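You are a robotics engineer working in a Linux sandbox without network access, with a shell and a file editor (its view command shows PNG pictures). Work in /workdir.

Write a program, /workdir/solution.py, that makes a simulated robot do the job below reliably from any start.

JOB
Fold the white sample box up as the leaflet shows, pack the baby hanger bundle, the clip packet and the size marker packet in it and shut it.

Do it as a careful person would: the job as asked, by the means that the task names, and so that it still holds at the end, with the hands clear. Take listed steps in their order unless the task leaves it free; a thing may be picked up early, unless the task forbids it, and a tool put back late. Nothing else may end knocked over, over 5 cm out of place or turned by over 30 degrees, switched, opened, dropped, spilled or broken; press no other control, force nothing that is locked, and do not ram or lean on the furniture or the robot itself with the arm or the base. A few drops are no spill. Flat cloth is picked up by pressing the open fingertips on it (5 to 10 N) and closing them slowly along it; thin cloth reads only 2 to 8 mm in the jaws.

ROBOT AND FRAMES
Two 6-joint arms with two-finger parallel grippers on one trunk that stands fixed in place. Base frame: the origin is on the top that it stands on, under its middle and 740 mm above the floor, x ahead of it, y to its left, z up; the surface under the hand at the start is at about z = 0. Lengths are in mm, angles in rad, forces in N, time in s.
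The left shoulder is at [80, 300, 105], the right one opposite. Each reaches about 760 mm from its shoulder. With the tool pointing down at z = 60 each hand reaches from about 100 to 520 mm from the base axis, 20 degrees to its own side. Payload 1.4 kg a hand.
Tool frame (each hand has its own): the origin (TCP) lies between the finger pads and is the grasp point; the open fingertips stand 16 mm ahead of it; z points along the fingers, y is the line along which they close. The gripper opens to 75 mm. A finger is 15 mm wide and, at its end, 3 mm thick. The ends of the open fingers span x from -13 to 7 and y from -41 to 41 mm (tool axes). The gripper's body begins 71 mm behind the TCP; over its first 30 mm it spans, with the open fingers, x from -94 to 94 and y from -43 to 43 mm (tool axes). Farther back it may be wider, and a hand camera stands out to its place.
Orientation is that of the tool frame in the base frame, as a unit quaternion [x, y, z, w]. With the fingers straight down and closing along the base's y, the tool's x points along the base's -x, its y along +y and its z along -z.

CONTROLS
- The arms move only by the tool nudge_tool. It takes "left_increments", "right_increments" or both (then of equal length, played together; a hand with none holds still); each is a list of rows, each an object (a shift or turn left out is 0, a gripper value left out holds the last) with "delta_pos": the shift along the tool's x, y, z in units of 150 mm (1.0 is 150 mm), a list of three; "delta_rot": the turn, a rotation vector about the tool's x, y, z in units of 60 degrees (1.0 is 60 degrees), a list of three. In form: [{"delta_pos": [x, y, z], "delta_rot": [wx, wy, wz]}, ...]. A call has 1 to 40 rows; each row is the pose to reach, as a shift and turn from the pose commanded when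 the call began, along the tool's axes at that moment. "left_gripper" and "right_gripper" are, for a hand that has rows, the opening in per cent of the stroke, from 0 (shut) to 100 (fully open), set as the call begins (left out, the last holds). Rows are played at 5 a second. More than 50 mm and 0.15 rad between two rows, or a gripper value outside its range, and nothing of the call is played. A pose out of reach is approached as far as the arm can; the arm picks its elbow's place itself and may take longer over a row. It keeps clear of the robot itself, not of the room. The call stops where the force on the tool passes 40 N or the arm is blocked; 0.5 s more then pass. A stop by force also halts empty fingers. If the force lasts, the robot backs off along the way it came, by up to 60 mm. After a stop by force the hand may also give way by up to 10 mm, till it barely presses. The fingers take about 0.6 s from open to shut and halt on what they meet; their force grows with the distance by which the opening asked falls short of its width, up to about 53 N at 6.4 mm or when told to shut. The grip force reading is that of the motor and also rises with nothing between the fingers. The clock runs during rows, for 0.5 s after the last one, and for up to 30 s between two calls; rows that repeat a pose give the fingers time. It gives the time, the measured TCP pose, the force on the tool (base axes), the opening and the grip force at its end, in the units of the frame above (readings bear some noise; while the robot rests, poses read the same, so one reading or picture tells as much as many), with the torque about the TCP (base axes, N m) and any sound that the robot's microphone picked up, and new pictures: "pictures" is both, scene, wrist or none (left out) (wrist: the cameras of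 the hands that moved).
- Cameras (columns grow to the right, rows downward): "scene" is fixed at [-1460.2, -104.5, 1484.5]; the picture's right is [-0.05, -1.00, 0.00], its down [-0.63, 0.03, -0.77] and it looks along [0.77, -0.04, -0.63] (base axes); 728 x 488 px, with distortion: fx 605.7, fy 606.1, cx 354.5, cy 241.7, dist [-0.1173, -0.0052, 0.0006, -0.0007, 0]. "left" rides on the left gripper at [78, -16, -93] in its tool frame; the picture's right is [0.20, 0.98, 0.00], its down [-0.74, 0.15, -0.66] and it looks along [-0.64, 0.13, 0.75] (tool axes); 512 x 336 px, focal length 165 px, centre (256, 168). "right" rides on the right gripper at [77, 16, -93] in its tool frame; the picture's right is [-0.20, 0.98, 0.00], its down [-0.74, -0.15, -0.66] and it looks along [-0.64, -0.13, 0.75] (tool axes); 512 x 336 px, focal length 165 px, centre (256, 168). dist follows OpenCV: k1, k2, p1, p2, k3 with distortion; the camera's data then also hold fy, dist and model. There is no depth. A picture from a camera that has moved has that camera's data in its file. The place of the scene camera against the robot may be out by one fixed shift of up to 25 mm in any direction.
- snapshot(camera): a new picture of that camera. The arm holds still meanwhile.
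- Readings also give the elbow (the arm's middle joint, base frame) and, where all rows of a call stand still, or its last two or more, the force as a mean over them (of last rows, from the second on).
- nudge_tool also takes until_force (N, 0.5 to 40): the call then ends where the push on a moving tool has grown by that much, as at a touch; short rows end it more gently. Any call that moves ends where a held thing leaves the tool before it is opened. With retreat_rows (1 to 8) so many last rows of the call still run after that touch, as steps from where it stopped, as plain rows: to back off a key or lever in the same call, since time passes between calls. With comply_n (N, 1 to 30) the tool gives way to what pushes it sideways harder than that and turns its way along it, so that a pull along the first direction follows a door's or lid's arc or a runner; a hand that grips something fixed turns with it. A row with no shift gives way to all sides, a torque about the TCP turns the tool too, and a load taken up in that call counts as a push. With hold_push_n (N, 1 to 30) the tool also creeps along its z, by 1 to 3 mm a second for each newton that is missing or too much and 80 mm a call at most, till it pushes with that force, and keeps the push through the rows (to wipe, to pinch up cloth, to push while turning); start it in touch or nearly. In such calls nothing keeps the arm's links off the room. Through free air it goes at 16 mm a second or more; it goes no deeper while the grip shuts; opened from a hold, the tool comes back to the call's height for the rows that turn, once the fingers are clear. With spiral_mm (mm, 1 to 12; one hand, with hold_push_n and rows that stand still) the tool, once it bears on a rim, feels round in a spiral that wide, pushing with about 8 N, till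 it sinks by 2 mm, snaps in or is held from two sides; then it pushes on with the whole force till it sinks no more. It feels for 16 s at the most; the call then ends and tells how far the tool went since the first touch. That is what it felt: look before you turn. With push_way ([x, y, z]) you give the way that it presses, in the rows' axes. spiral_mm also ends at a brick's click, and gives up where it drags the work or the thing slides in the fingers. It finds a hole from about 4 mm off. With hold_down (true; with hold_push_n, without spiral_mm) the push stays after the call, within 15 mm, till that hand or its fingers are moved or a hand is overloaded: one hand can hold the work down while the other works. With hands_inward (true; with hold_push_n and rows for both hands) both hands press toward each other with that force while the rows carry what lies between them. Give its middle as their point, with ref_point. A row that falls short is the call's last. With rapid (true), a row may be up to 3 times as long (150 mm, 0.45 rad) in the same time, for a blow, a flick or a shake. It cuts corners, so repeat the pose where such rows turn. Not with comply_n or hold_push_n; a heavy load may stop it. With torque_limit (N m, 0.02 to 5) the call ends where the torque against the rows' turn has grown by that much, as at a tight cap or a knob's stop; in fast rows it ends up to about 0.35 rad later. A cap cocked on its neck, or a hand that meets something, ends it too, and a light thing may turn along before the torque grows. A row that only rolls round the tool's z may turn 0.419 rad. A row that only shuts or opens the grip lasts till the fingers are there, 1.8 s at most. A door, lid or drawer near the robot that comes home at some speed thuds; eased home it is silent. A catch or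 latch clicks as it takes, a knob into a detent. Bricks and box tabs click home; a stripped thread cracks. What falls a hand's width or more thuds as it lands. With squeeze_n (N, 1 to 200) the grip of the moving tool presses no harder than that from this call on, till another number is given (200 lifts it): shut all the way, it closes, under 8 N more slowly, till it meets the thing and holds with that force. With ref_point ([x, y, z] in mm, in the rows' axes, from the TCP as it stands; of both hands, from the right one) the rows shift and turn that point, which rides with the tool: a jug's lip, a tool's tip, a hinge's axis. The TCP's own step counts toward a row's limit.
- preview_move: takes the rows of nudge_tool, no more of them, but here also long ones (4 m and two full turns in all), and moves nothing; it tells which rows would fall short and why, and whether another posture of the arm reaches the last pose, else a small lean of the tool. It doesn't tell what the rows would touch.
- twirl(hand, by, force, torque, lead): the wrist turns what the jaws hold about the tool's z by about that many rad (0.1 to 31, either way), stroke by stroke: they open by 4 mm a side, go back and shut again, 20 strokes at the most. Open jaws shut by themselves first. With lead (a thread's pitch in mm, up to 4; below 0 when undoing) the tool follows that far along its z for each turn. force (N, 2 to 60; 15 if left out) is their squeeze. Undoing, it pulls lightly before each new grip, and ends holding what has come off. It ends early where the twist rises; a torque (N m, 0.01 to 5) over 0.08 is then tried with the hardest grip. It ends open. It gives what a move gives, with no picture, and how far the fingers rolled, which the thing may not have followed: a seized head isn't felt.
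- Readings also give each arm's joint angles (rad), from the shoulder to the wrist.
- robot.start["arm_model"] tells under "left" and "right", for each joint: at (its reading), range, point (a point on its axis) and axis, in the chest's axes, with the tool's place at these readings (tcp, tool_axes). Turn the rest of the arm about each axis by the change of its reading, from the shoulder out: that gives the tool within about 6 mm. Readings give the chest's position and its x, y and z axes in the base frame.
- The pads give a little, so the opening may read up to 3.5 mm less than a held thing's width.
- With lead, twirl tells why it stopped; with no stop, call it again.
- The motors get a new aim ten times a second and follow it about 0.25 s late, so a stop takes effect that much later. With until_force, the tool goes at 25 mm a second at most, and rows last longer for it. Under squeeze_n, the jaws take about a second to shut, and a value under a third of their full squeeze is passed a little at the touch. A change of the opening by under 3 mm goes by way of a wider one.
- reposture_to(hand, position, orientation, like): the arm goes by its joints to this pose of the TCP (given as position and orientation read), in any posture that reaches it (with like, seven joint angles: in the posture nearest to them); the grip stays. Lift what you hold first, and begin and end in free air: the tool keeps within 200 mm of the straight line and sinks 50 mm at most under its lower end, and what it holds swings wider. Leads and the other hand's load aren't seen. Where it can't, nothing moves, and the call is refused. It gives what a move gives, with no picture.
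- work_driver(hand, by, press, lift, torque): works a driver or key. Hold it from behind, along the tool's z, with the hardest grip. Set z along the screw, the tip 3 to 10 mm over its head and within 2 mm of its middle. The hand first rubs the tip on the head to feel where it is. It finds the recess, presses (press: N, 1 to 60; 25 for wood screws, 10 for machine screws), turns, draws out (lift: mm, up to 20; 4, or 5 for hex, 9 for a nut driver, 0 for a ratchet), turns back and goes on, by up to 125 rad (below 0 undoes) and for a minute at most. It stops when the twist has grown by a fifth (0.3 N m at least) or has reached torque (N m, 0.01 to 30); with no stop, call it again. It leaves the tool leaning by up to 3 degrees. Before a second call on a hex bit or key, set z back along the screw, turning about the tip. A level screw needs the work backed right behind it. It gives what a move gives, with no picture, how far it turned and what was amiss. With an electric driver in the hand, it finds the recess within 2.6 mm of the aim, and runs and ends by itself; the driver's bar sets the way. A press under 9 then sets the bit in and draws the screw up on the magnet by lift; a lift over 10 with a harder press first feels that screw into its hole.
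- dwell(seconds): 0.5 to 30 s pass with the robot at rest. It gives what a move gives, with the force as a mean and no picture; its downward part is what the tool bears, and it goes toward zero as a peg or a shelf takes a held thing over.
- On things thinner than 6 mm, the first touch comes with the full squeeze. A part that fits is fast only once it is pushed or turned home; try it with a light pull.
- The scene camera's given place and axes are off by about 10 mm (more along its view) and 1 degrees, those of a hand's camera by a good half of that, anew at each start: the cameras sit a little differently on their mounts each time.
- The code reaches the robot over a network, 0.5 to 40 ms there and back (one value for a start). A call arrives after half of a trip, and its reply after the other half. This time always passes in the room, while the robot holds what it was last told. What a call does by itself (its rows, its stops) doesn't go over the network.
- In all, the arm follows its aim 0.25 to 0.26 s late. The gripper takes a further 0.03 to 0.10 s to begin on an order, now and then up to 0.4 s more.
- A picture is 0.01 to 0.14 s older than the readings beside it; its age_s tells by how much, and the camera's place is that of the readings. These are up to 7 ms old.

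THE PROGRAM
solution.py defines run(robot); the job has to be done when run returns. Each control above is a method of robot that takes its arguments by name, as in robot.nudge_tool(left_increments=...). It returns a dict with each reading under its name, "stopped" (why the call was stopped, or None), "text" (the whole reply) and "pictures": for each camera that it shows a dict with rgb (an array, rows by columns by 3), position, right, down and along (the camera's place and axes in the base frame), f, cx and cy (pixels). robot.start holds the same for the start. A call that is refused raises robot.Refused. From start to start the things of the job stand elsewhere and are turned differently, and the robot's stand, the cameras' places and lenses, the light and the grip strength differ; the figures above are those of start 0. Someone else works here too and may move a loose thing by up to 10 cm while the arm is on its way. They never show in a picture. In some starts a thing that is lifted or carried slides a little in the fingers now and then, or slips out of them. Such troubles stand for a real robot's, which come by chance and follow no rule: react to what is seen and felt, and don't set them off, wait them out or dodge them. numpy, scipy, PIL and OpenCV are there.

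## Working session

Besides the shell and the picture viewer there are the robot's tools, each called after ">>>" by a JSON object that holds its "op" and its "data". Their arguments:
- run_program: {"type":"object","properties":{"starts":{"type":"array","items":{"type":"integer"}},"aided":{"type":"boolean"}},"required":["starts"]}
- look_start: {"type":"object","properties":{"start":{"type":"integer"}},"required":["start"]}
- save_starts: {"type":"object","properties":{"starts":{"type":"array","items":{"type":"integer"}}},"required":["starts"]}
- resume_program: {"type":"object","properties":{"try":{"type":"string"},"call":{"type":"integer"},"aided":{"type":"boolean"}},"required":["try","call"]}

Start 0 reads:
clock: 0.0
left_position: [398.4, 293.6, 113.3]
left_orientation: [-0.004, 1.0, -0.006, -0.004]
left_ft_force: [-1.5, 0.0, -0.6]
left_moment: [-0.02, 0.01, 0.01]
left_grip_width: 74.9
left_grip_force: 0.0
left_joint angles: [0.01, 0.44, 0.0, 1.335, 1.375, 1.559, 0.019]
left_elbow: [192.7, 296.4, 341.7]
right_position: [187.3, -630.6, 117.0]
right_orientation: [0.01, 1.0, -0.003, -0.003]
right_ft_force: [-1.3, 0.5, -0.6]
right_moment: [-0.03, 0.0, -0.02]
right_grip_width: 75.2
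right_grip_force: 0.1
right_joint angles: [-1.091, 0.391, 0.0, 1.389, 1.36, 1.578, -1.07]
right_elbow: [115.9, -406.3, 351.3]
chest position: [0.0, -0.1, 105.0]
chest axes: [[1.0, 0.0, 0.0], [0.0, 1.0, 0.0], [0.0, 0.0, 1.0]]
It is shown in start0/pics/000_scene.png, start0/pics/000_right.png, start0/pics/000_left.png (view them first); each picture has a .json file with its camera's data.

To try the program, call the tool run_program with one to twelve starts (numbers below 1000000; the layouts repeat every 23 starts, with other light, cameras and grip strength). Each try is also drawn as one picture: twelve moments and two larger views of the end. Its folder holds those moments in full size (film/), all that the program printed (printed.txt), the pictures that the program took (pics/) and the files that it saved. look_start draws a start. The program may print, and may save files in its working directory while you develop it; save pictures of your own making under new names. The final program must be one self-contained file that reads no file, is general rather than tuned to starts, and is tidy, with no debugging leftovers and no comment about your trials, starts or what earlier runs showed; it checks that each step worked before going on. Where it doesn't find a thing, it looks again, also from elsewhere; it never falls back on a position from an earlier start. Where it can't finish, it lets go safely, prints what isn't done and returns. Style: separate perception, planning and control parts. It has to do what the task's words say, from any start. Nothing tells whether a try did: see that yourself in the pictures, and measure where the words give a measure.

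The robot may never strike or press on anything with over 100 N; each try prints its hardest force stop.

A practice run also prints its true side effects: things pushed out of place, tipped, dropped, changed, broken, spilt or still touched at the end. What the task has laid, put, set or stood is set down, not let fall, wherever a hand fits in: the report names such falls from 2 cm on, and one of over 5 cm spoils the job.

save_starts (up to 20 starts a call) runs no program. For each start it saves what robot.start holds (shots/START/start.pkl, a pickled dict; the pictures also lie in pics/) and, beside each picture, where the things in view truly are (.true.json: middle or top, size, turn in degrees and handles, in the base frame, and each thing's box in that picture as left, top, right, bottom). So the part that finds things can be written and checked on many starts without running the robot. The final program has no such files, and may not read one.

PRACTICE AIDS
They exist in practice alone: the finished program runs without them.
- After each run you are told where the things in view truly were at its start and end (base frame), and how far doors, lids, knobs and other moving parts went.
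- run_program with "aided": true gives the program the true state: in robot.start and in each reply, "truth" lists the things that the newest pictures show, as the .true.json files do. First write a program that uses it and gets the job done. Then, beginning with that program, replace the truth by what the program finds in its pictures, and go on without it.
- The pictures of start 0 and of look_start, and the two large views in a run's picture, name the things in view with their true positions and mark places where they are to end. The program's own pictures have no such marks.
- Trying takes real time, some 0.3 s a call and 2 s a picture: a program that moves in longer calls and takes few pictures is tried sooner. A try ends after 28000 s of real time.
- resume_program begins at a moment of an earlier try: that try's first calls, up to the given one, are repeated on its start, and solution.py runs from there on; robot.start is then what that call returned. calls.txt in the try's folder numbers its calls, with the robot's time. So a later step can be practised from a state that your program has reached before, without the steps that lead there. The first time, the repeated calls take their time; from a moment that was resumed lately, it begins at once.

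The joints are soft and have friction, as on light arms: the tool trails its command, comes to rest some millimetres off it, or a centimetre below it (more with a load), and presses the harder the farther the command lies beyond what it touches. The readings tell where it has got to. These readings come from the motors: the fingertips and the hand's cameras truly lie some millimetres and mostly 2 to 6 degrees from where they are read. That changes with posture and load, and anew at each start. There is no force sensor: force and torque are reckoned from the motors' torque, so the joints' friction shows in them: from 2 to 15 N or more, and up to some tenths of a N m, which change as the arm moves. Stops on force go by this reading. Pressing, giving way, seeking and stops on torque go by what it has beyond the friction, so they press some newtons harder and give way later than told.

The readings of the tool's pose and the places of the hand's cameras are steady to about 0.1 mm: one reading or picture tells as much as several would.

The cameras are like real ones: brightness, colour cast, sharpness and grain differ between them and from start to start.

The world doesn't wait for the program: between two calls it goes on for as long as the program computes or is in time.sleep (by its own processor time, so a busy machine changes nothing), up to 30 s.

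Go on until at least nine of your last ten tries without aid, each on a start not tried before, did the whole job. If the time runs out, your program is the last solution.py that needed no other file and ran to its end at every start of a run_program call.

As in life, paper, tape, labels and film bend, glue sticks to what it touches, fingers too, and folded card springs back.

```bash
cd /workdir; ls -laR . | head -50; cat start0/pics/*.json; nproc; free -g; python3 -V; python3 -c "import cv2,scipy,numpy;print(cv2.__version__,scipy.__version__,numpy.__version__)"; pip list 2>/dev/null
```

```text
.:
total 16
drwxr-xr-x  4 agent agent 4096 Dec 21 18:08 .
drwxr-xr-x 22 root  root  4096 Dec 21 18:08 ..
drwxr-xr-x  2 agent agent 4096 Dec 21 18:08 pics
drwxr-xr-x  3 agent agent 4096 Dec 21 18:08 start0

./pics:
total 8
drwxr-xr-x 2 agent agent 4096 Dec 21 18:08 .
drwxr-xr-x 4 agent agent 4096 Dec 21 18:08 ..

./start0:
total 12
drwxr-xr-x 3 agent agent 4096 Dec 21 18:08 .
drwxr-xr-x 4 agent agent 4096 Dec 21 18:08 ..
drwxr-xr-x 2 agent agent 4096 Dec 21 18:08 pics

./start0/pics:
total 956
drwxr-xr-x 2 agent agent   4096 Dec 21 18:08 .
drwxr-xr-x 3 agent agent   4096 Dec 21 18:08 ..
-rw-r--r-- 1 agent agent    195 Jan  1  1970 000_left.json
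-rw-r--r-- 1 agent agent 199541 Jan  1  1970 000_left.png
-rw-r--r-- 1 agent agent    198 Jan  1  1970 000_right.json
-rw-r--r-- 1 agent agent 229754 Jan  1  1970 000_right.png
-rw-r--r-- 1 agent agent    279 Jan  1  1970 000_scene.json
-rw-r--r-- 1 agent agent 521160 Jan  1  1970 000_scene.png
{"position": [321.6, 277.5, 207.6], "right": [-0.2104, 0.9775, -0.0097], "down": [0.742, 0.1661, 0.6495], "along": [0.6365, 0.1294, -0.7603], "f": 164.8, "cx": 256.0, "cy": 168.0, "age_s": 0.052}{"position": [110.0, -612.1, 210.0], "right": [0.2235, 0.9747, -0.0061], "down": [0.7381, -0.1652, 0.6541], "along": [0.6365, -0.1508, -0.7564], "f": 164.8, "cx": 256.0, "cy": 168.0, "age_s": 0.047}{"position": [-1460.2, -104.5, 1484.5], "right": [-0.053, -0.9986, 0.0], "down": [-0.6333, 0.0336, -0.7732], "along": [0.7721, -0.0409, -0.6342], "f": 605.7, "cx": 354.5, "cy": 241.7, "fy": 606.1, "dist": [-0.1173, -0.0052, 0.0006, -0.0007, 0], "model": "radial", "age_s": 0.025}2
               total        used        free      shared  buff/cache   available
Mem:               3           0           3           0           0           3
Swap:              0           0           0
Python 3.13.15
4.12.0 1.16.1 2.3.5
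```

View /workdir/start0/pics/000_scene.png

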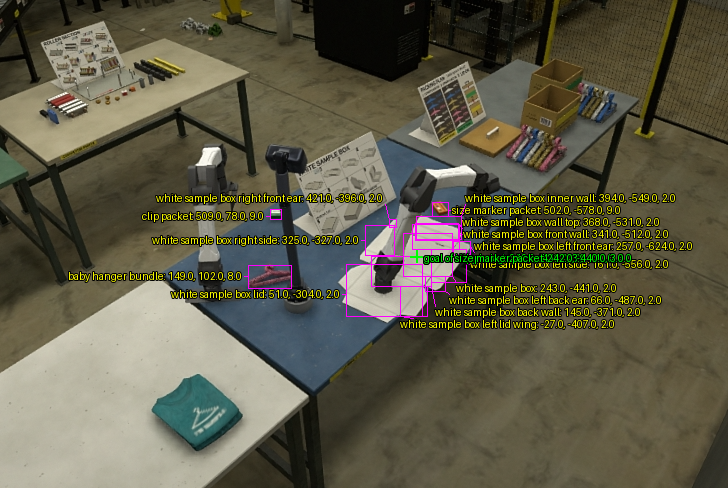

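View /workdir/start0/pics/000_left.png

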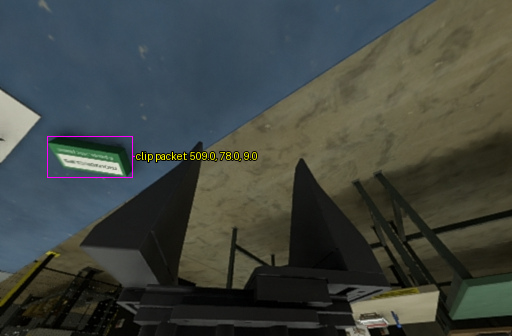

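View /workdir/start0/pics/000_right.png

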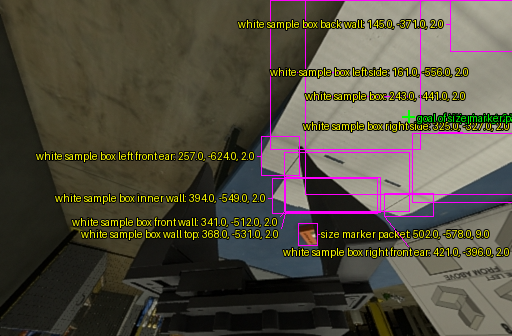

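>>> {"op": "save_starts", "data": {"starts": [0,1,2,3,4,5,6,7,8,9,10,11,12,13,14,15,16,17,18,19]}}

```text
shots/0: start.pkl, pics/000_scene.true.json, pics/000_right.true.json, pics/000_left.true.json
shots/1: start.pkl, pics/000_scene.true.json, pics/000_right.true.json, pics/000_left.true.json
shots/2: start.pkl, pics/000_scene.true.json, pics/000_right.true.json, pics/000_left.true.json
shots/3: start.pkl, pics/000_scene.true.json, pics/000_right.true.json, pics/000_left.true.json
shots/4: start.pkl, pics/000_scene.true.json, pics/000_right.true.json, pics/000_left.true.json
shots/5: start.pkl, pics/000_scene.true.json, pics/000_right.true.json, pics/000_left.true.json
shots/6: start.pkl, pics/000_scene.true.json, pics/000_right.true.json, pics/000_left.true.json
shots/7: start.pkl, pics/000_scene.true.json, pics/000_right.true.json, pics/000_left.true.json
shots/8: start.pkl, pics/000_scene.true.json, pics/000_right.true.json, pics/000_left.true.json
shots/9: start.pkl, pics/000_scene.true.json, pics/000_right.true.json, pics/000_left.true.json
shots/10: start.pkl, pics/000_scene.true.json, pics/000_right.true.json, pics/000_left.true.json
shots/11: start.pkl, pics/000_scene.true.json, pics/000_right.true.json, pics/000_left.true.json
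shots/12: start.pkl, pics/000_scene.true.json, pics/000_right.true.json, pics/000_left.true.json
shots/13: start.pkl, pics/000_scene.true.json, pics/000_right.true.json, pics/000_left.true.json
shots/14: start.pkl, pics/000_scene.true.json, pics/000_right.true.json, pics/000_left.true.json
shots/15: start.pkl, pics/000_scene.true.json, pics/000_right.true.json, pics/000_left.true.json
shots/16: start.pkl, pics/000_scene.true.json, pics/000_right.true.json, pics/000_left.true.json
shots/17: start.pkl, pics/000_scene.true.json, pics/000_right.true.json, pics/000_left.true.json
shots/18: start.pkl, pics/000_scene.true.json, pics/000_right.true.json, pics/000_left.true.json
shots/19: start.pkl, pics/000_scene.true.json, pics/000_right.true.json, pics/000_left.true.json
```

>>> {"op": "look_start", "data": {"start": 1}}

```text
clock: 0.0
left_position: [397.4, 293.2, 113.1]
left_orientation: [-0.003, 1.0, -0.008, -0.004]
left_ft_force: [-0.8, 0.3, -0.4]
left_moment: [-0.04, -0.06, 0.04]
left_grip_width: 74.8
left_grip_force: 0.2
left_joint angles: [0.01, 0.435, 0.0, 1.342, 1.372, 1.555, 0.017]
left_elbow: [191.3, 299.8, 340.8]
right_position: [399.0, -294.0, 121.3]
right_orientation: [0.005, 1.0, 0.006, -0.009]
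right_ft_force: [-0.1, 0.6, -0.6]
right_moment: [0.02, -0.03, -0.04]
right_grip_width: 75.1
right_grip_force: 0.0
right_joint angles: [0.009, 0.454, 0.0, 1.285, 1.419, 1.559, 0.019]
right_elbow: [194.9, -300.7, 339.7]
chest position: [0.1, 0.1, 104.9]
chest axes: [[1.0, 0.0, 0.0], [0.0, 1.0, 0.0], [0.0, 0.0, 1.0]]
pictures: runs/002_start1/pics/000_scene.png, runs/002_start1/pics/000_right.png, runs/002_start1/pics/000_left.png
```

```bash
cd /workdir; ls shots/0 shots/0/pics; cat shots/0/pics/000_scene.true.json; echo; python3 -c "
import pickle,pprint
d=pickle.load(open('shots/0/start.pkl','rb'))
for k,v in d.items():
    if k=='pictures':
        for c,p in v.items(): print(c,{a:(b if a!='rgb' else b.shape) for a,b in p.items()})
    else: print(k,':');pprint.pprint(v,width=200)
"
```

```text
shots/0:
pics
start.pkl

shots/0/pics:
000_left.json
000_left.png
000_left.true.json
000_right.json
000_right.png
000_right.true.json
000_scene.json
000_scene.png
000_scene.true.json
{"time_s": 0.0, "things": [{"name": "white sample box", "centre": [243.0, -441.0, 2.0], "size": [223.0, 183.0, 3.0], "yaw": 54.0, "tilt": 0, "foot_top_z": [0.0, 3.0], "box": [403, 233, 452, 276]}, {"name": "baby hanger bundle", "centre": [149.0, 102.0, 8.0], "size": [180.0, 89.0, 17.0], "yaw": 105.0, "tilt": 0, "foot_top_z": [0.0, 17.0], "box": [248, 265, 291, 288]}, {"name": "white sample box inside", "top": [242.0, -440.0, 3.0], "size": [196.0, 146.0], "yaw": 54.0}, {"name": "clip packet", "centre": [509.0, 78.0, 9.0], "size": [85.0, 45.0, 17.0], "yaw": -92.0, "tilt": 0, "foot_top_z": [0.0, 17.0], "box": [270, 209, 281, 219]}, {"name": "size marker packet", "centre": [502.0, -578.0, 9.0], "size": [70.0, 40.0, 17.0], "yaw": -163.0, "tilt": 0, "foot_top_z": [0.0, 17.0], "box": [432, 202, 448, 216]},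 {"name": "white sample box left front ear", "centre": [257.0, -624.0, 2.0], "handles": [[282.0, -628.0, 2.0]], "moves": "turns", "axis": [-0.58, -0.81, 0.0], "pivot": [233.0, -608.0, 2.0], "now": -0.0, "shut_open": [90.0, 0.0], "box": [453, 241, 470, 254]}, {"name": "white sample box left side", "centre": [161.0, -556.0, 2.0], "moves": "turns", "axis": [-0.81, 0.58, 0.0], "pivot": [178.0, -532.0, 2.0], "now": 0.0, "shut_open": [90.0, 0.0], "box": [431, 249, 466, 282]}, {"name": "white sample box left back ear", "centre": [66.0, -487.0, 2.0], "handles": [[54.0, -465.0, 2.0]], "moves": "turns", "axis": [0.58, 0.81, 0.0], "pivot": [89.0, -505.0, 2.0], "now": 0.0, "shut_open": [90.0, 0.0], "box": [425, 276, 445, 291]}, {"name": "white sample box front wall", "centre": [341.0, -512.0, 2.0], "moves": "turns", "axis": [-0.58, -0.81, 0.0], "pivot": [318.0, -495.0, 2.0], "now": -0.0, "shut_open": [90.0, 0.0], "box": [412, 224, 459, 249]}, {"name": "white sample box wall top", "centre": [368.0, -531.0, 2.0], "moves": "turns", "axis": [-0.58, -0.81, 0.0], "pivot": [365.0, -529.0, 2.0], "now": -0.0, "shut_open": [90.0, 0.0], "box": [415, 223, 458, 240]}, {"name": "white sample box inner wall", "centre": [394.0, -549.0, 2.0], "handles": [[410.0, -561.0, 2.0]], "moves": "turns", "axis": [-0.58, -0.81, 0.0], "pivot": [370.0, -533.0, 2.0], "now": -0.0, "shut_open": [90.0, 0.0], "box": [416, 216, 461, 239]}, {"name": "white sample box back wall", "centre": [145.0, -371.0, 2.0], "moves": "turns", "axis": [0.58, 0.81, 0.0], "pivot": [169.0, -388.0, 2.0], "now": -0.0, "shut_open": [90.0, 0.0], "box": [371, 256, 431, 286]}, {"name": "white sample box left lid wing", "centre": [-27.0, -407.0, 2.0], "handles": [[-50.0, -414.0, 2.0]], "moves": "turns", "axis": [-0.81, 0.58, 0.0], "pivot": [-11.0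, -391.0, 2.0], "now": 0.0, "shut_open": [90.0, 0.0], "box": [400, 286, 427, 316]}, {"name": "white sample box right front ear", "centre": [421.0, -396.0, 2.0], "handles": [[437.0, -412.0, 2.0]], "moves": "turns", "axis": [-0.58, -0.81, 0.0], "pivot": [397.0, -378.0, 2.0], "now": -0.0, "shut_open": [90.0, 0.0], "box": [389, 219, 396, 227]}, {"name": "white sample box right side", "centre": [325.0, -327.0, 2.0], "moves": "turns", "axis": [0.81, -0.58, 0.0], "pivot": [308.0, -351.0, 2.0], "now": 0.0, "shut_open": [90.0, 0.0], "box": [365, 225, 394, 255]}, {"name": "white sample box lid", "centre": [51.0, -304.0, 2.0], "moves": "turns", "axis": [0.58, 0.81, 0.0], "pivot": [122.0, -354.0, 2.0], "now": 0.0, "shut_open": [90.0, 0.0], "box": [346, 264, 422, 316]}]}
stopped :
None
text :
('clock: 0.0\n'
 'left_position: [398.4, 293.6, 113.3]\n'
 'left_orientation: [-0.004, 1.0, -0.006, -0.004]\n'
 'left_ft_force: [-1.5, 0.0, -0.6]\n'
 'left_moment: [-0.02, 0.01, 0.01]\n'
 'left_grip_width: 74.9\n'
 'left_grip_force: 0.0\n'
 'left_joint angles: [0.01, 0.44, 0.0, 1.335, 1.375, 1.559, 0.019]\n'
 'left_elbow: [192.7, 296.4, 341.7]\n'
 'right_position: [187.3, -630.6, 117.0]\n'
 'right_orientation: [0.01, 1.0, -0.003, -0.003]\n'
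 'right_ft_force: [-1.3, 0.5, -0.6]\n'
 'right_moment: [-0.03, 0.0, -0.02]\n'
 'right_grip_width: 75.2\n'
 'right_grip_force: 0.1\n'
 'right_joint angles: [-1.091, 0.391, 0.0, 1.389, 1.36, 1.578, -1.07]\n'
 'right_elbow: [115.9, -406.3, 351.3]\n'
 'chest position: [0.0, -0.1, 105.0]\n'
 'chest axes: [[1.0, 0.0, 0.0], [0.0, 1.0, 0.0], [0.0, 0.0, 1.0]]')
clock :
0.0
left_position :
[398.4, 293.6, 113.3]
left_orientation :
[-0.004, 1.0, -0.006, -0.004]
left_ft_force :
[-1.5, 0.0, -0.6]
left_moment :
[-0.02, 0.01, 0.01]
left_grip_width :
74.9
left_grip_force :
0.0
left_joint angles :
[0.01, 0.44, 0.0, 1.335, 1.375, 1.559, 0.019]
left_elbow :
[192.7, 296.4, 341.7]
right_position :
[187.3, -630.6, 117.0]
right_orientation :
[0.01, 1.0, -0.003, -0.003]
right_ft_force :
[-1.3, 0.5, -0.6]
right_moment :
[-0.03, 0.0, -0.02]
right_grip_width :
75.2
right_grip_force :
0.1
right_joint angles :
[-1.091, 0.391, 0.0, 1.389, 1.36, 1.578, -1.07]
right_elbow :
[115.9, -406.3, 351.3]
chest position :
[0.0, -0.1, 105.0]
chest axes :
[[1.0, 0.0, 0.0], [0.0, 1.0, 0.0], [0.0, 0.0, 1.0]]
scene {'position': array([-1460.2,  -104.5,  1484.5]), 'right': array([-0.053 , -0.9986,  0.    ]), 'down': array([-0.6333,  0.0336, -0.7732]), 'along': array([ 0.7721, -0.0409, -0.6342]), 'f': 605.7, 'cx': 354.5, 'cy': 241.7, 'fy': 606.1, 'dist': array([-0.1173, -0.0052,  0.0006, -0.0007,  0.    ]), 'model': 'radial', 'age_s': 0.025, 'rgb': (488, 728, 3)}
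right {'position': array([ 110. , -612.1,  210. ]), 'right': array([ 0.2235,  0.9747, -0.0061]), 'down': array([ 0.7381, -0.1652,  0.6541]), 'along': array([ 0.6365, -0.1508, -0.7564]), 'f': 164.8, 'cx': 256.0, 'cy': 168.0, 'age_s': 0.047, 'rgb': (336, 512, 3)}
left {'position': array([321.6, 277.5, 207.6]), 'right': array([-0.2104,  0.9775, -0.0097]), 'down': array([0.742 , 0.1661, 0.6495]), 'along': array([ 0.6365,  0.1294, -0.7603]), 'f': 164.8, 'cx': 256.0, 'cy': 168.0, 'age_s': 0.052, 'rgb': (336, 512, 3)}
arm_model :
{'left': {'at': [0.01082, 0.43895, 0.0, 1.33553, 1.37514, 1.55928, 0.01955],
          'axis': [[0.0, 0.0, -1.0], [0.0108, 0.9999, 0.0], [0.0, 0.0, 0.0], [0.0108, 0.9999, 0.0], [0.0108, 0.9999, 0.0], [0.9999, -0.0108, -0.0081], [0.0082, 0.0115, 0.9999]],
          'point': [[60.0, 300.0, -40.9], [80.0, 299.8, 0.0], [80.0, 299.8, 0.0], [192.2, 298.5, 239.0], [444.3, 295.8, 248.2], [483.2, 295.4, 173.9], [443.4, 295.4, 138.9]],
          'range': [[-2.58309, 3.01942], [-1.53589, 2.05949], [0.0, 0.0], [0.03491, 3.05433], [-1.53589, 1.53589], [0.03491, 3.10669], [-2.05949, 2.05949]],
          'slides': [False, False, False, False, False, False, False],
          'tcp': [398.3, 293.6, 8.3],
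          'tool_axes': [[-0.9999, -0.0087, 0.0083], [-0.0087, 0.9999, -0.0114], [-0.0082, -0.0115, -0.9999]]},
 'right': {'at': [-1.09083, 0.39078, 0.0, 1.38876, 1.35996, 1.57848, -1.07076],
           'axis': [[0.0, 0.0, 1.0], [0.887, 0.4618, 0.0], [0.0, 0.0, 0.0], [0.887, 0.4618, 0.0], [0.887, 0.4618, 0.0], [-0.4618, 0.887, -0.002], [-0.0058, -0.0053, -1.0]],
           'point': [[60.0, -300.0, -40.9], [69.3, -317.7, 0.0], [69.3, -317.7, 0.0], [115.7, -406.9, 244.1], [232.1, -630.6, 252.0], [250.4, -665.8, 178.1], [232.0, -630.9, 142.7]],
           'range': [[-2.58309, 3.01942], [-1.53589, 2.05949], [0.0, 0.0], [0.03491, 3.05433], [-1.53589, 1.53589], [0.03491, 3.10669], [-2.05949, 2.05949]],
           'slides': [False, False, False, False, False, False, False],
           'tcp': [187.2, -630.7, 12.0],
           'tool_axes': [[-0.9998, 0.0201, 0.0057], [0.0201, 0.9998, -0.0054], [-0.0058, -0.0053, -1.0]]}}
```

View /workdir/runs/002_start1/pics/000_scene.png

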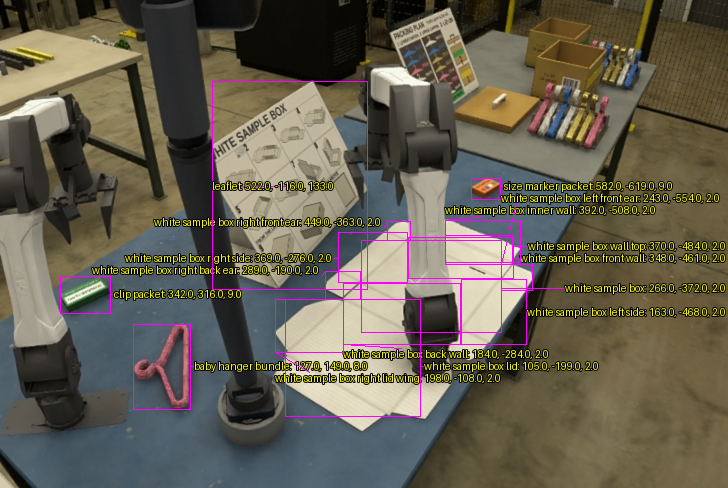

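```bash
cd /workdir; mkdir -p v; cat > mont.py <<'E'
import sys,cv2,numpy as np
def mont(files,out,cols=3,w=None,labels=None):
    ims=[cv2.imread(f) if isinstance(f,str) else f for f in files]
    if w: ims=[cv2.resize(i,(w,int(i.shape[0]*w/i.shape[1])),interpolation=cv2.INTER_AREA if w<i.shape[1] else cv2.INTER_CUBIC) for i in ims]
    H=max(i.shape[0] for i in ims);W=max(i.shape[1] for i in ims)
    rows=(len(ims)+cols-1)//cols
    o=np.zeros((rows*H,cols*W,3),np.uint8)
    for k,i in enumerate(ims):
        r,c=divmod(k,cols);o[r*H:r*H+i.shape[0],c*W:c*W+i.shape[1]]=i
        l=labels[k] if labels else (files[k].split('/')[-1] if isinstance(files[k],str) else str(k))
        cv2.putText(o,l,(c*W+4,r*H+14),0,0.5,(0,255,255),1)
    cv2.imwrite(out,o)
if __name__=='__main__':
    mont(sys.argv[4:],sys.argv[1],int(sys.argv[2]),int(sys.argv[3]) or None)
E
python3 -c "
from mont import mont
mont([f'shots/{i}/pics/000_scene.png' for i in range(0,9)],'v/a.png',3,640,[str(i) for i in range(9)])
mont([f'shots/{i}/pics/000_scene.png' for i in range(9,20)],'v/b.png',4,500,[str(i) for i in range(9,20)])
"
python3 - <<'E'
import json,pickle
for i in range(20):
    th={}
    for c in ('scene','left','right'):
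        for t in json.load(open(f'shots/{i}/pics/000_{c}.true.json'))['things']: th[t['name']]=t
    d=pickle.load(open(f'shots/{i}/start.pkl','rb'))
    s=d['pictures']['scene']
    print(i,[ (n[:6],th[n]['centre'][:2],th[n].get('yaw')) for n in ('white sample box','baby hanger bundle','clip packet','size marker packet','leaflet') if n in th], th['white sample box']['size'],s['position'],s['f'],d['left_position'],d['right_position'])
E
```

```text
0 [('white ', [243.0, -441.0], 54.0), ('baby h', [149.0, 102.0], 105.0), ('clip p', [509.0, 78.0], -92.0), ('size m', [502.0, -578.0], -163.0)] [223.0, 183.0, 3.0] [-1460.2  -104.5  1484.5] 605.7 [398.4, 293.6, 113.3] [187.3, -630.6, 117.0]
1 [('white ', [266.0, -372.0], 43.0), ('baby h', [127.0, 149.0], -178.0), ('clip p', [342.0, 316.0], 121.0), ('size m', [582.0, -619.0], -58.0), ('leafle', [522.0, -116.0], -37.0)] [223.0, 183.0, 3.0] [-529.2  -34.7  701.3] 549.0 [397.4, 293.2, 113.1] [399.0, -294.0, 121.3]
2 [('white ', [309.0, -381.0], 74.0), ('baby h', [231.0, 64.0], 11.0), ('clip p', [361.0, 214.0], -122.0), ('size m', [611.0, -510.0], -92.0), ('leafle', [586.0, -162.0], -52.0)] [223.0, 183.0, 3.0] [ -81.8 -487.1 1399.1] 605.7 [397.5, 293.0, 113.3] [397.9, -294.4, 121.5]
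3 [('white ', [386.0, -392.0], 46.0), ('baby h', [298.0, 95.0], 16.0), ('clip p', [422.0, 191.0], -69.0), ('size m', [543.0, -647.0], 106.0), ('leafle', [553.0, -124.0], -46.0)] [223.0, 183.0, 3.0] [-359.4 -140.2  793.6] 556.2 [397.8, 293.4, 113.4] [399.6, -294.5, 121.3]
4 [('white ', [302.0, -429.0], 65.0), ('baby h', [265.0, 208.0], 139.0), ('clip p', [496.0, 152.0], 27.0), ('size m', [603.0, -385.0], -46.0), ('leafle', [469.0, -95.0], -45.0)] [223.0, 183.0, 3.0] [-426.1  -12.6  687.2] 498.7 [397.8, 293.0, 112.9] [187.5, -630.2, 116.1]
5 [('white ', [318.0, -479.0], 41.0), ('baby h', [278.0, 202.0], -120.0), ('clip p', [464.0, 122.0], -154.0), ('size m', [620.0, -501.0], -106.0)] [223.0, 183.0, 3.0] [-531.6   67.1  437.1] 511.6 [398.1, 292.8, 112.6] [187.3, -630.5, 115.8]
6 [('white ', [251.0, -350.0], -144.0), ('baby h', [182.0, 35.0], 66.0), ('clip p', [315.0, 169.0], -73.0), ('size m', [654.0, -411.0], 5.0), ('leafle', [481.0, -101.0], -44.0)] [223.0, 183.0, 3.0] [-589.4   24.6 1023.1] 605.7 [397.4, 293.7, 112.6] [399.0, -293.7, 121.1]
7 [('white ', [316.0, -428.0], 57.0), ('baby h', [148.0, 103.0], -14.0), ('clip p', [451.0, 177.0], -97.0), ('size m', [534.0, -635.0], 42.0)] [223.0, 183.0, 3.0] [  568.1 -1170.3   355.9] 604.7 [396.8, 294.4, 105.8] [157.8, -537.7, 125.8]
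8 [('white ', [287.0, -386.0], 28.0), ('baby h', [228.0, 221.0], -35.0), ('clip p', [458.0, 125.0], -157.0), ('size m', [655.0, -605.0], 91.0), ('leafle', [574.0, -195.0], -44.0)] [223.0, 183.0, 3.0] [  438.8 -1200.8   324.5] 602.5 [398.6, 293.2, 113.4] [398.9, -293.8, 121.5]
9 [('white ', [299.0, -267.0], 37.0), ('baby h', [115.0, 161.0], -147.0), ('clip p', [369.0, 235.0], -100.0), ('size m', [620.0, -313.0], -112.0), ('leafle', [510.0, -26.0], -45.0)] [223.0, 183.0, 3.0] [-216.6 -123.6  853.5] 480.2 [397.2, 293.7, 112.3] [399.5, -292.8, 121.1]
10 [('white ', [252.0, -427.0], 31.0), ('baby h', [244.0, 160.0], 177.0), ('clip p', [584.0, 19.0], -81.0), ('size m', [509.0, -701.0], 96.0)] [223.0, 183.0, 3.0] [ -42.3 -413.3 1112.4] 499.2 [398.3, 293.5, 113.1] [186.3, -628.9, 116.8]
11 [('white ', [311.0, -372.0], 40.0), ('baby h', [199.0, 121.0], -9.0), ('clip p', [379.0, 257.0], 74.0), ('size m', [607.0, -616.0], 117.0), ('leafle', [587.0, -103.0], -48.0)] [223.0, 183.0, 3.0] [-646.9  -83.   997. ] 605.7 [397.5, 292.3, 113.1] [398.6, -294.2, 121.2]
12 [('white ', [320.0, -315.0], 53.0), ('baby h', [210.0, 102.0], 49.0), ('clip p', [310.0, 314.0], -21.0), ('size m', [537.0, -549.0], -139.0), ('leafle', [572.0, -137.0], -34.0)] [223.0, 183.0, 3.0] [  707.3 -1093.4   348.7] 605.7 [398.2, 293.9, 112.4] [398.4, -294.4, 121.5]
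13 [('white ', [295.0, -389.0], 64.0), ('baby h', [161.0, 82.0], 67.0), ('clip p', [262.0, 243.0], -54.0), ('size m', [612.0, -472.0], 32.0), ('leafle', [517.0, -117.0], -30.0)] [223.0, 183.0, 3.0] [  512.3 -1006.9   673.1] 530.7 [397.9, 293.0, 113.0] [399.1, -294.4, 121.2]
14 [('white ', [302.0, -446.0], 25.0), ('baby h', [217.0, 154.0], -60.0), ('clip p', [154.0, -1.0], -155.0), ('size m', [575.0, -579.0], 110.0)] [223.0, 183.0, 3.0] [  609.9 -2097.8  1304.9] 605.7 [398.3, 293.7, 104.6] [186.8, -629.5, 116.9]
15 [('white ', [250.0, -364.0], 30.0), ('baby h', [192.0, 119.0], -97.0), ('clip p', [436.0, 196.0], -116.0), ('size m', [452.0, -606.0], 115.0), ('leafle', [592.0, -124.0], -46.0)] [223.0, 183.0, 3.0] [ 123.9 -673.  1411.9] 501.4 [396.8, 292.8, 113.0] [398.3, -293.8, 121.1]
16 [('white ', [275.0, -412.0], 55.0), ('baby h', [250.0, 105.0], 54.0), ('clip p', [461.0, 185.0], -64.0), ('size m', [547.0, -655.0], 32.0)] [223.0, 183.0, 3.0] [-473.2 -470.7  647.7] 496.6 [394.9, 293.8, 116.1] [185.7, -627.2, 116.8]
17 [('white ', [255.0, -413.0], 56.0), ('baby h', [251.0, 11.0], 47.0), ('clip p', [391.0, 124.0], -124.0), ('size m', [578.0, -511.0], 41.0)] [223.0, 183.0, 3.0] [-411.4 -198.  1252.1] 592.7 [397.3, 293.4, 113.1] [186.6, -628.0, 116.9]
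18 [('white ', [322.0, -309.0], 74.0), ('baby h', [209.0, 102.0], 174.0), ('clip p', [396.0, 238.0], -93.0), ('size m', [615.0, -361.0], 149.0), ('leafle', [585.0, -99.0], -41.0)] [223.0, 183.0, 3.0] [  953.1 -1426.   1054.4] 605.7 [397.8, 293.1, 112.8] [399.0, -293.9, 121.5]
19 [('white ', [344.0, -405.0], 54.0), ('baby h', [90.0, 155.0], -141.0), ('clip p', [375.0, 264.0], -84.0), ('size m', [560.0, -616.0], -87.0), ('leafle', [514.0, -50.0], -43.0)] [223.0, 183.0, 3.0] [-654.6 -112.7 1104.8] 605.7 [398.4, 292.6, 113.3] [398.2, -294.0, 122.1]
```

View /workdir/v/a.png

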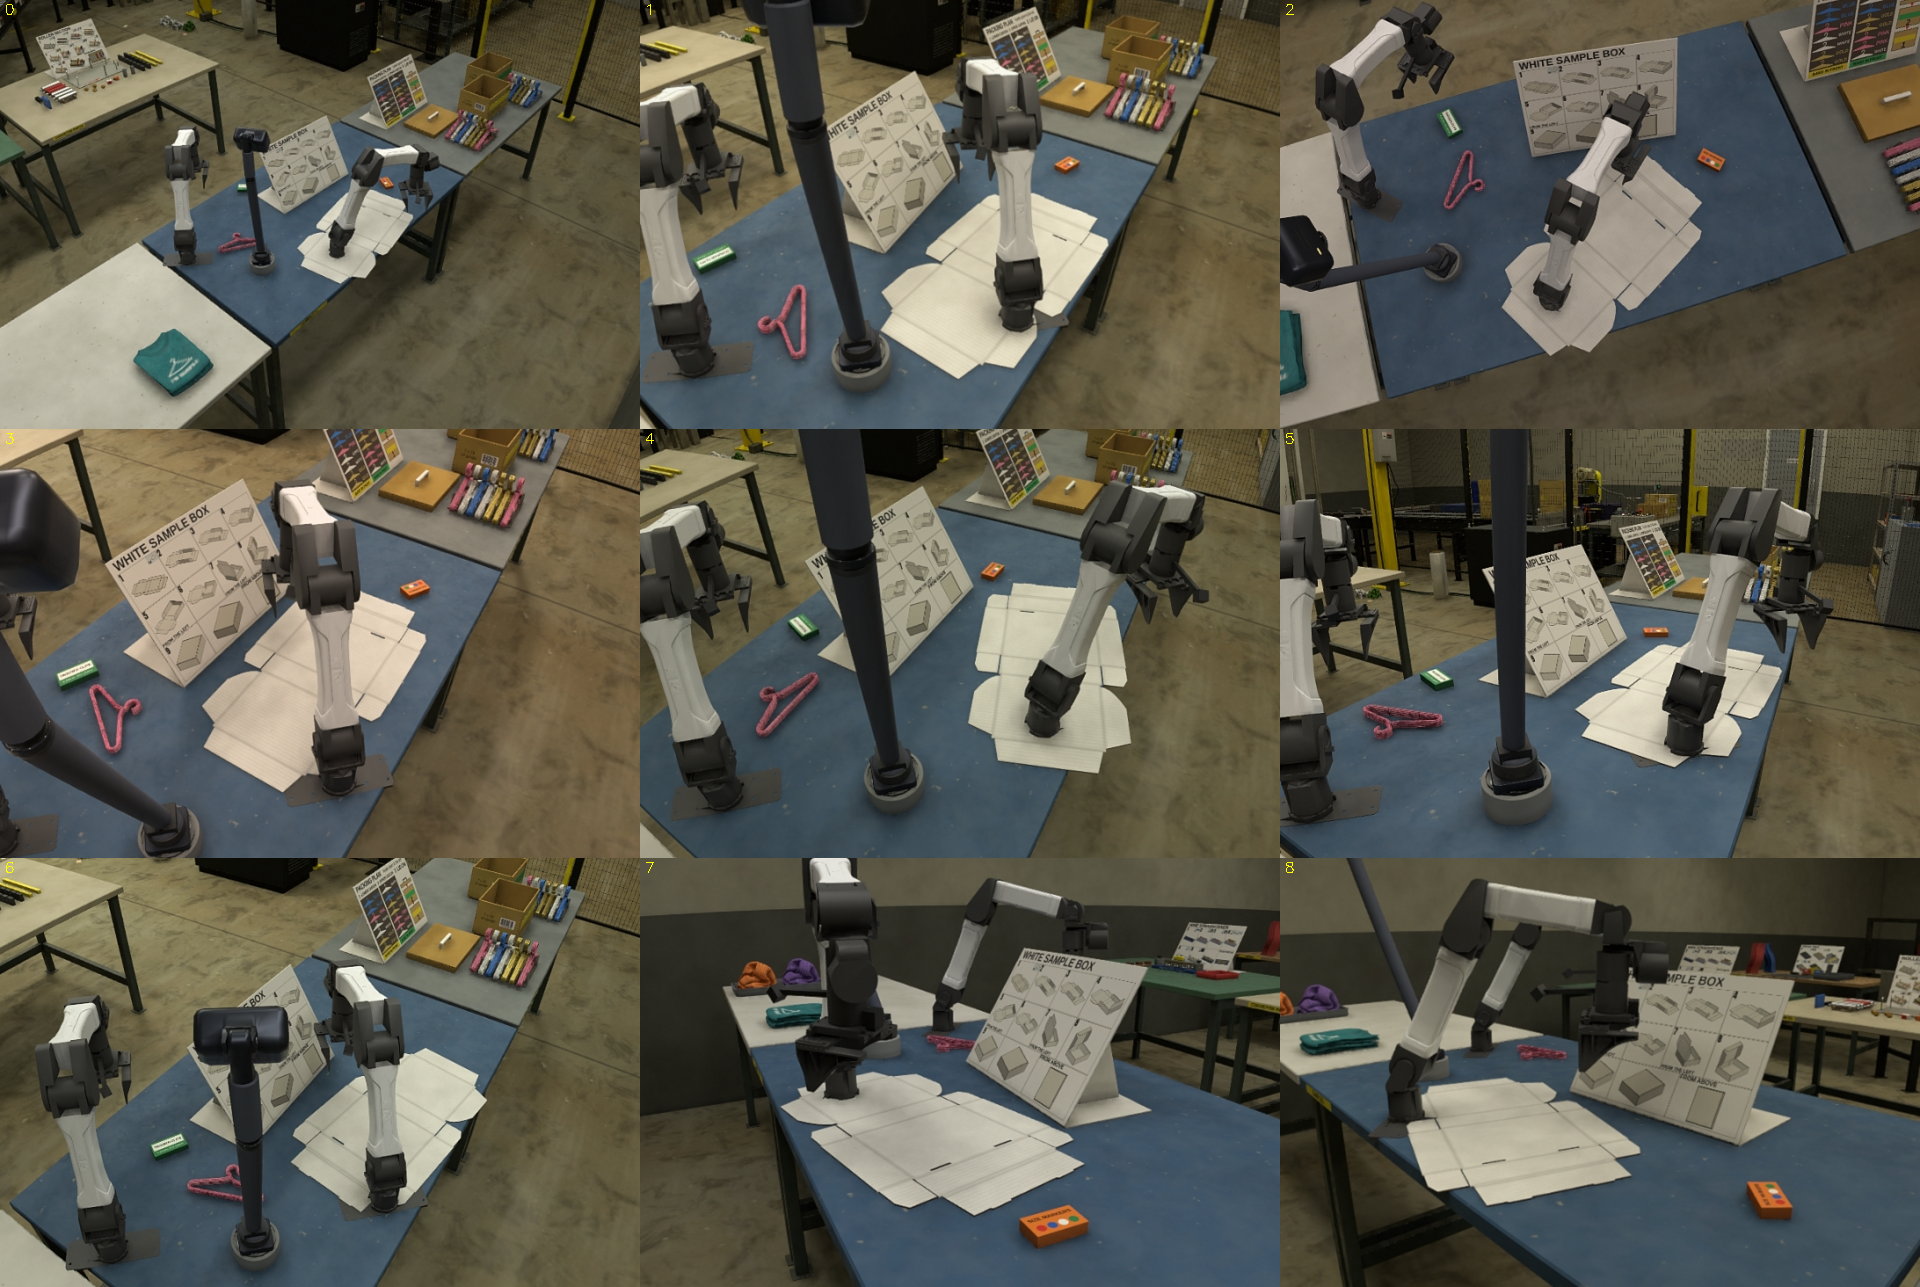

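View /workdir/v/b.png

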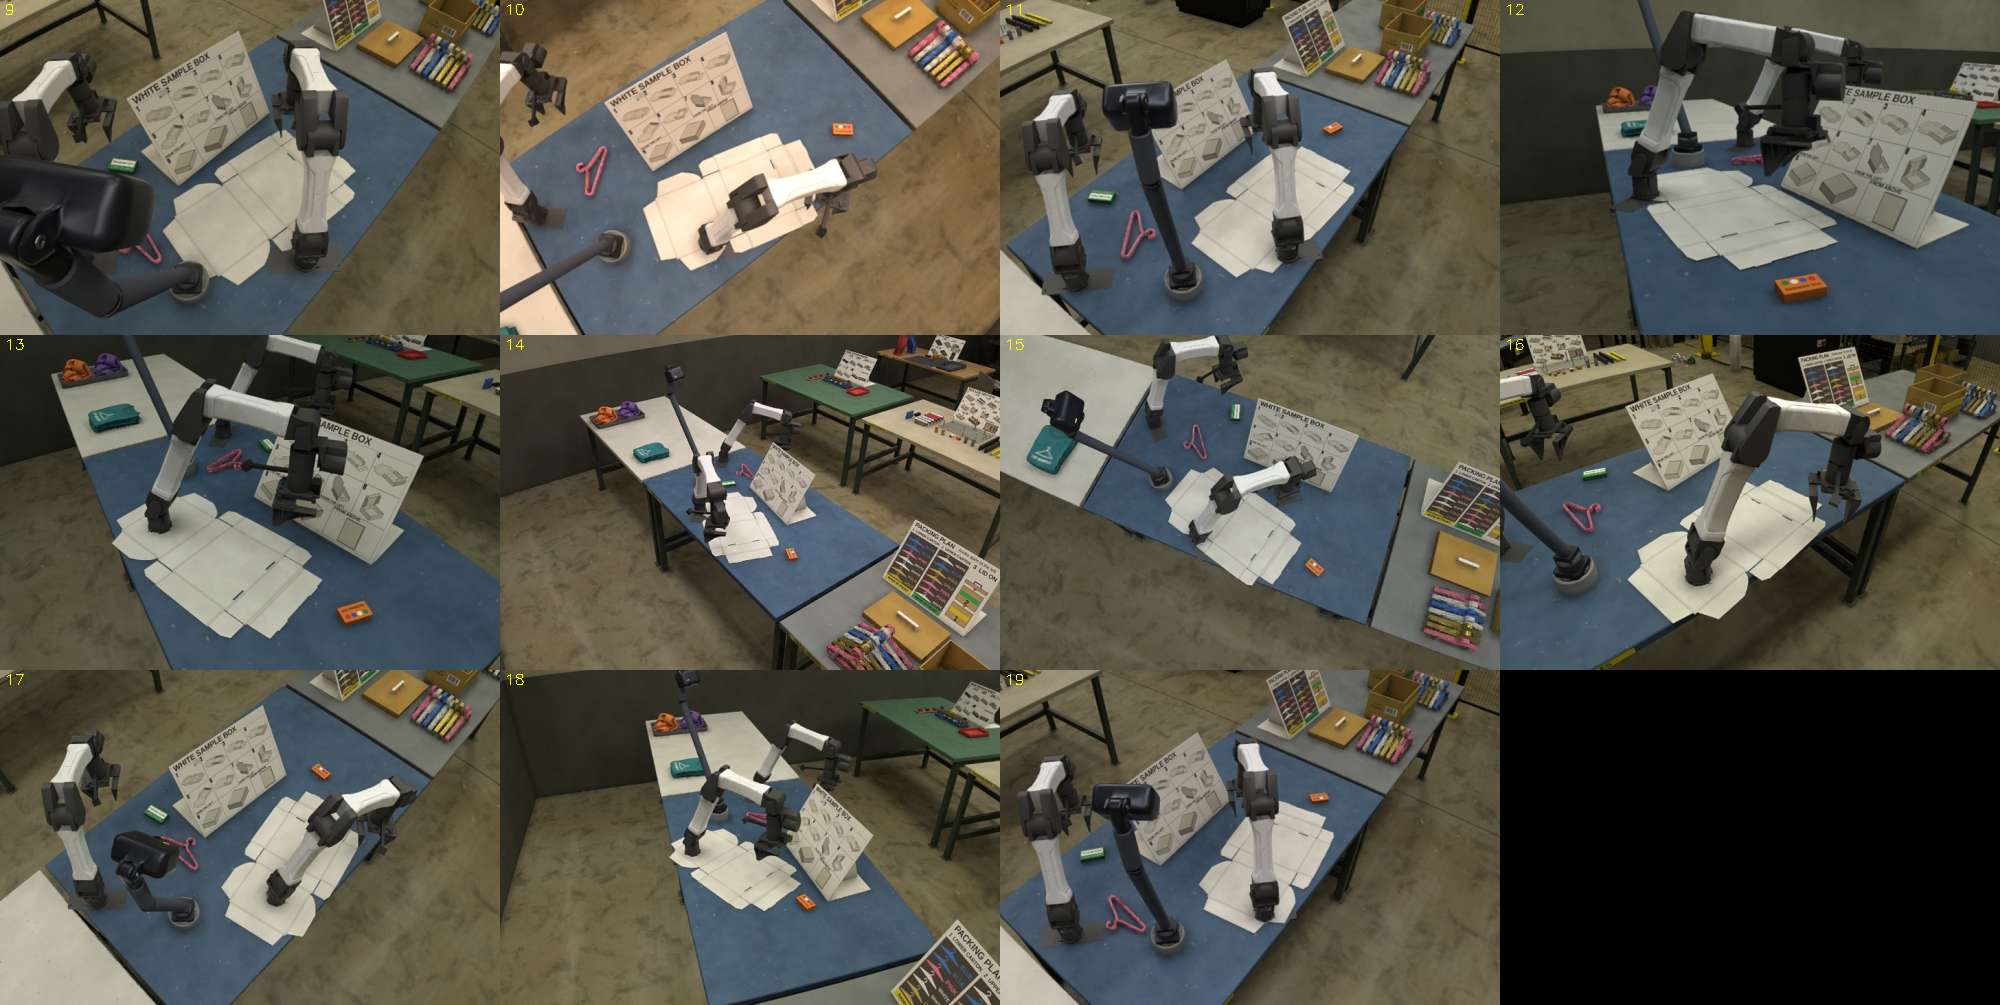

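>>> {"op": "save_starts", "data": {"starts": [20,21,22,23,24,25,26,27,28,29,30,31,32,33,34,35,36,37,38,39]}}

```text
shots/20: start.pkl, pics/000_scene.true.json, pics/000_right.true.json, pics/000_left.true.json
shots/21: start.pkl, pics/000_scene.true.json, pics/000_right.true.json, pics/000_left.true.json
shots/22: start.pkl, pics/000_scene.true.json, pics/000_right.true.json, pics/000_left.true.json
shots/23: start.pkl, pics/000_scene.true.json, pics/000_right.true.json, pics/000_left.true.json
shots/24: start.pkl, pics/000_scene.true.json, pics/000_right.true.json, pics/000_left.true.json
shots/25: start.pkl, pics/000_scene.true.json, pics/000_right.true.json, pics/000_left.true.json
shots/26: start.pkl, pics/000_scene.true.json, pics/000_right.true.json, pics/000_left.true.json
shots/27: start.pkl, pics/000_scene.true.json, pics/000_right.true.json, pics/000_left.true.json
shots/28: start.pkl, pics/000_scene.true.json, pics/000_right.true.json, pics/000_left.true.json
shots/29: start.pkl, pics/000_scene.true.json, pics/000_right.true.json, pics/000_left.true.json
shots/30: start.pkl, pics/000_scene.true.json, pics/000_right.true.json, pics/000_left.true.json
shots/31: start.pkl, pics/000_scene.true.json, pics/000_right.true.json, pics/000_left.true.json
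shots/32: start.pkl, pics/000_scene.true.json, pics/000_right.true.json, pics/000_left.true.json
shots/33: start.pkl, pics/000_scene.true.json, pics/000_right.true.json, pics/000_left.true.json
shots/34: start.pkl, pics/000_scene.true.json, pics/000_right.true.json, pics/000_left.true.json
shots/35: start.pkl, pics/000_scene.true.json, pics/000_right.true.json, pics/000_left.true.json
shots/36: start.pkl, pics/000_scene.true.json, pics/000_right.true.json, pics/000_left.true.json
shots/37: start.pkl, pics/000_scene.true.json, pics/000_right.true.json, pics/000_left.true.json
shots/38: start.pkl, pics/000_scene.true.json, pics/000_right.true.json, pics/000_left.true.json
shots/39: start.pkl, pics/000_scene.true.json, pics/000_right.true.json, pics/000_left.true.json
```

```bash
cd /workdir; python3 -c "
import cv2
i=cv2.imread('shots/12/pics/000_scene.png');cv2.imwrite('v/a.png',cv2.resize(i[120:370,400:700],None,fx=5,fy=5,interpolation=cv2.INTER_CUBIC))
i=cv2.imread('shots/10/pics/000_scene.png');cv2.imwrite('v/b.png',cv2.resize(i[40:400,140:480],None,fx=4,fy=4,interpolation=cv2.INTER_CUBIC))
"
```

```text
(no output)
```

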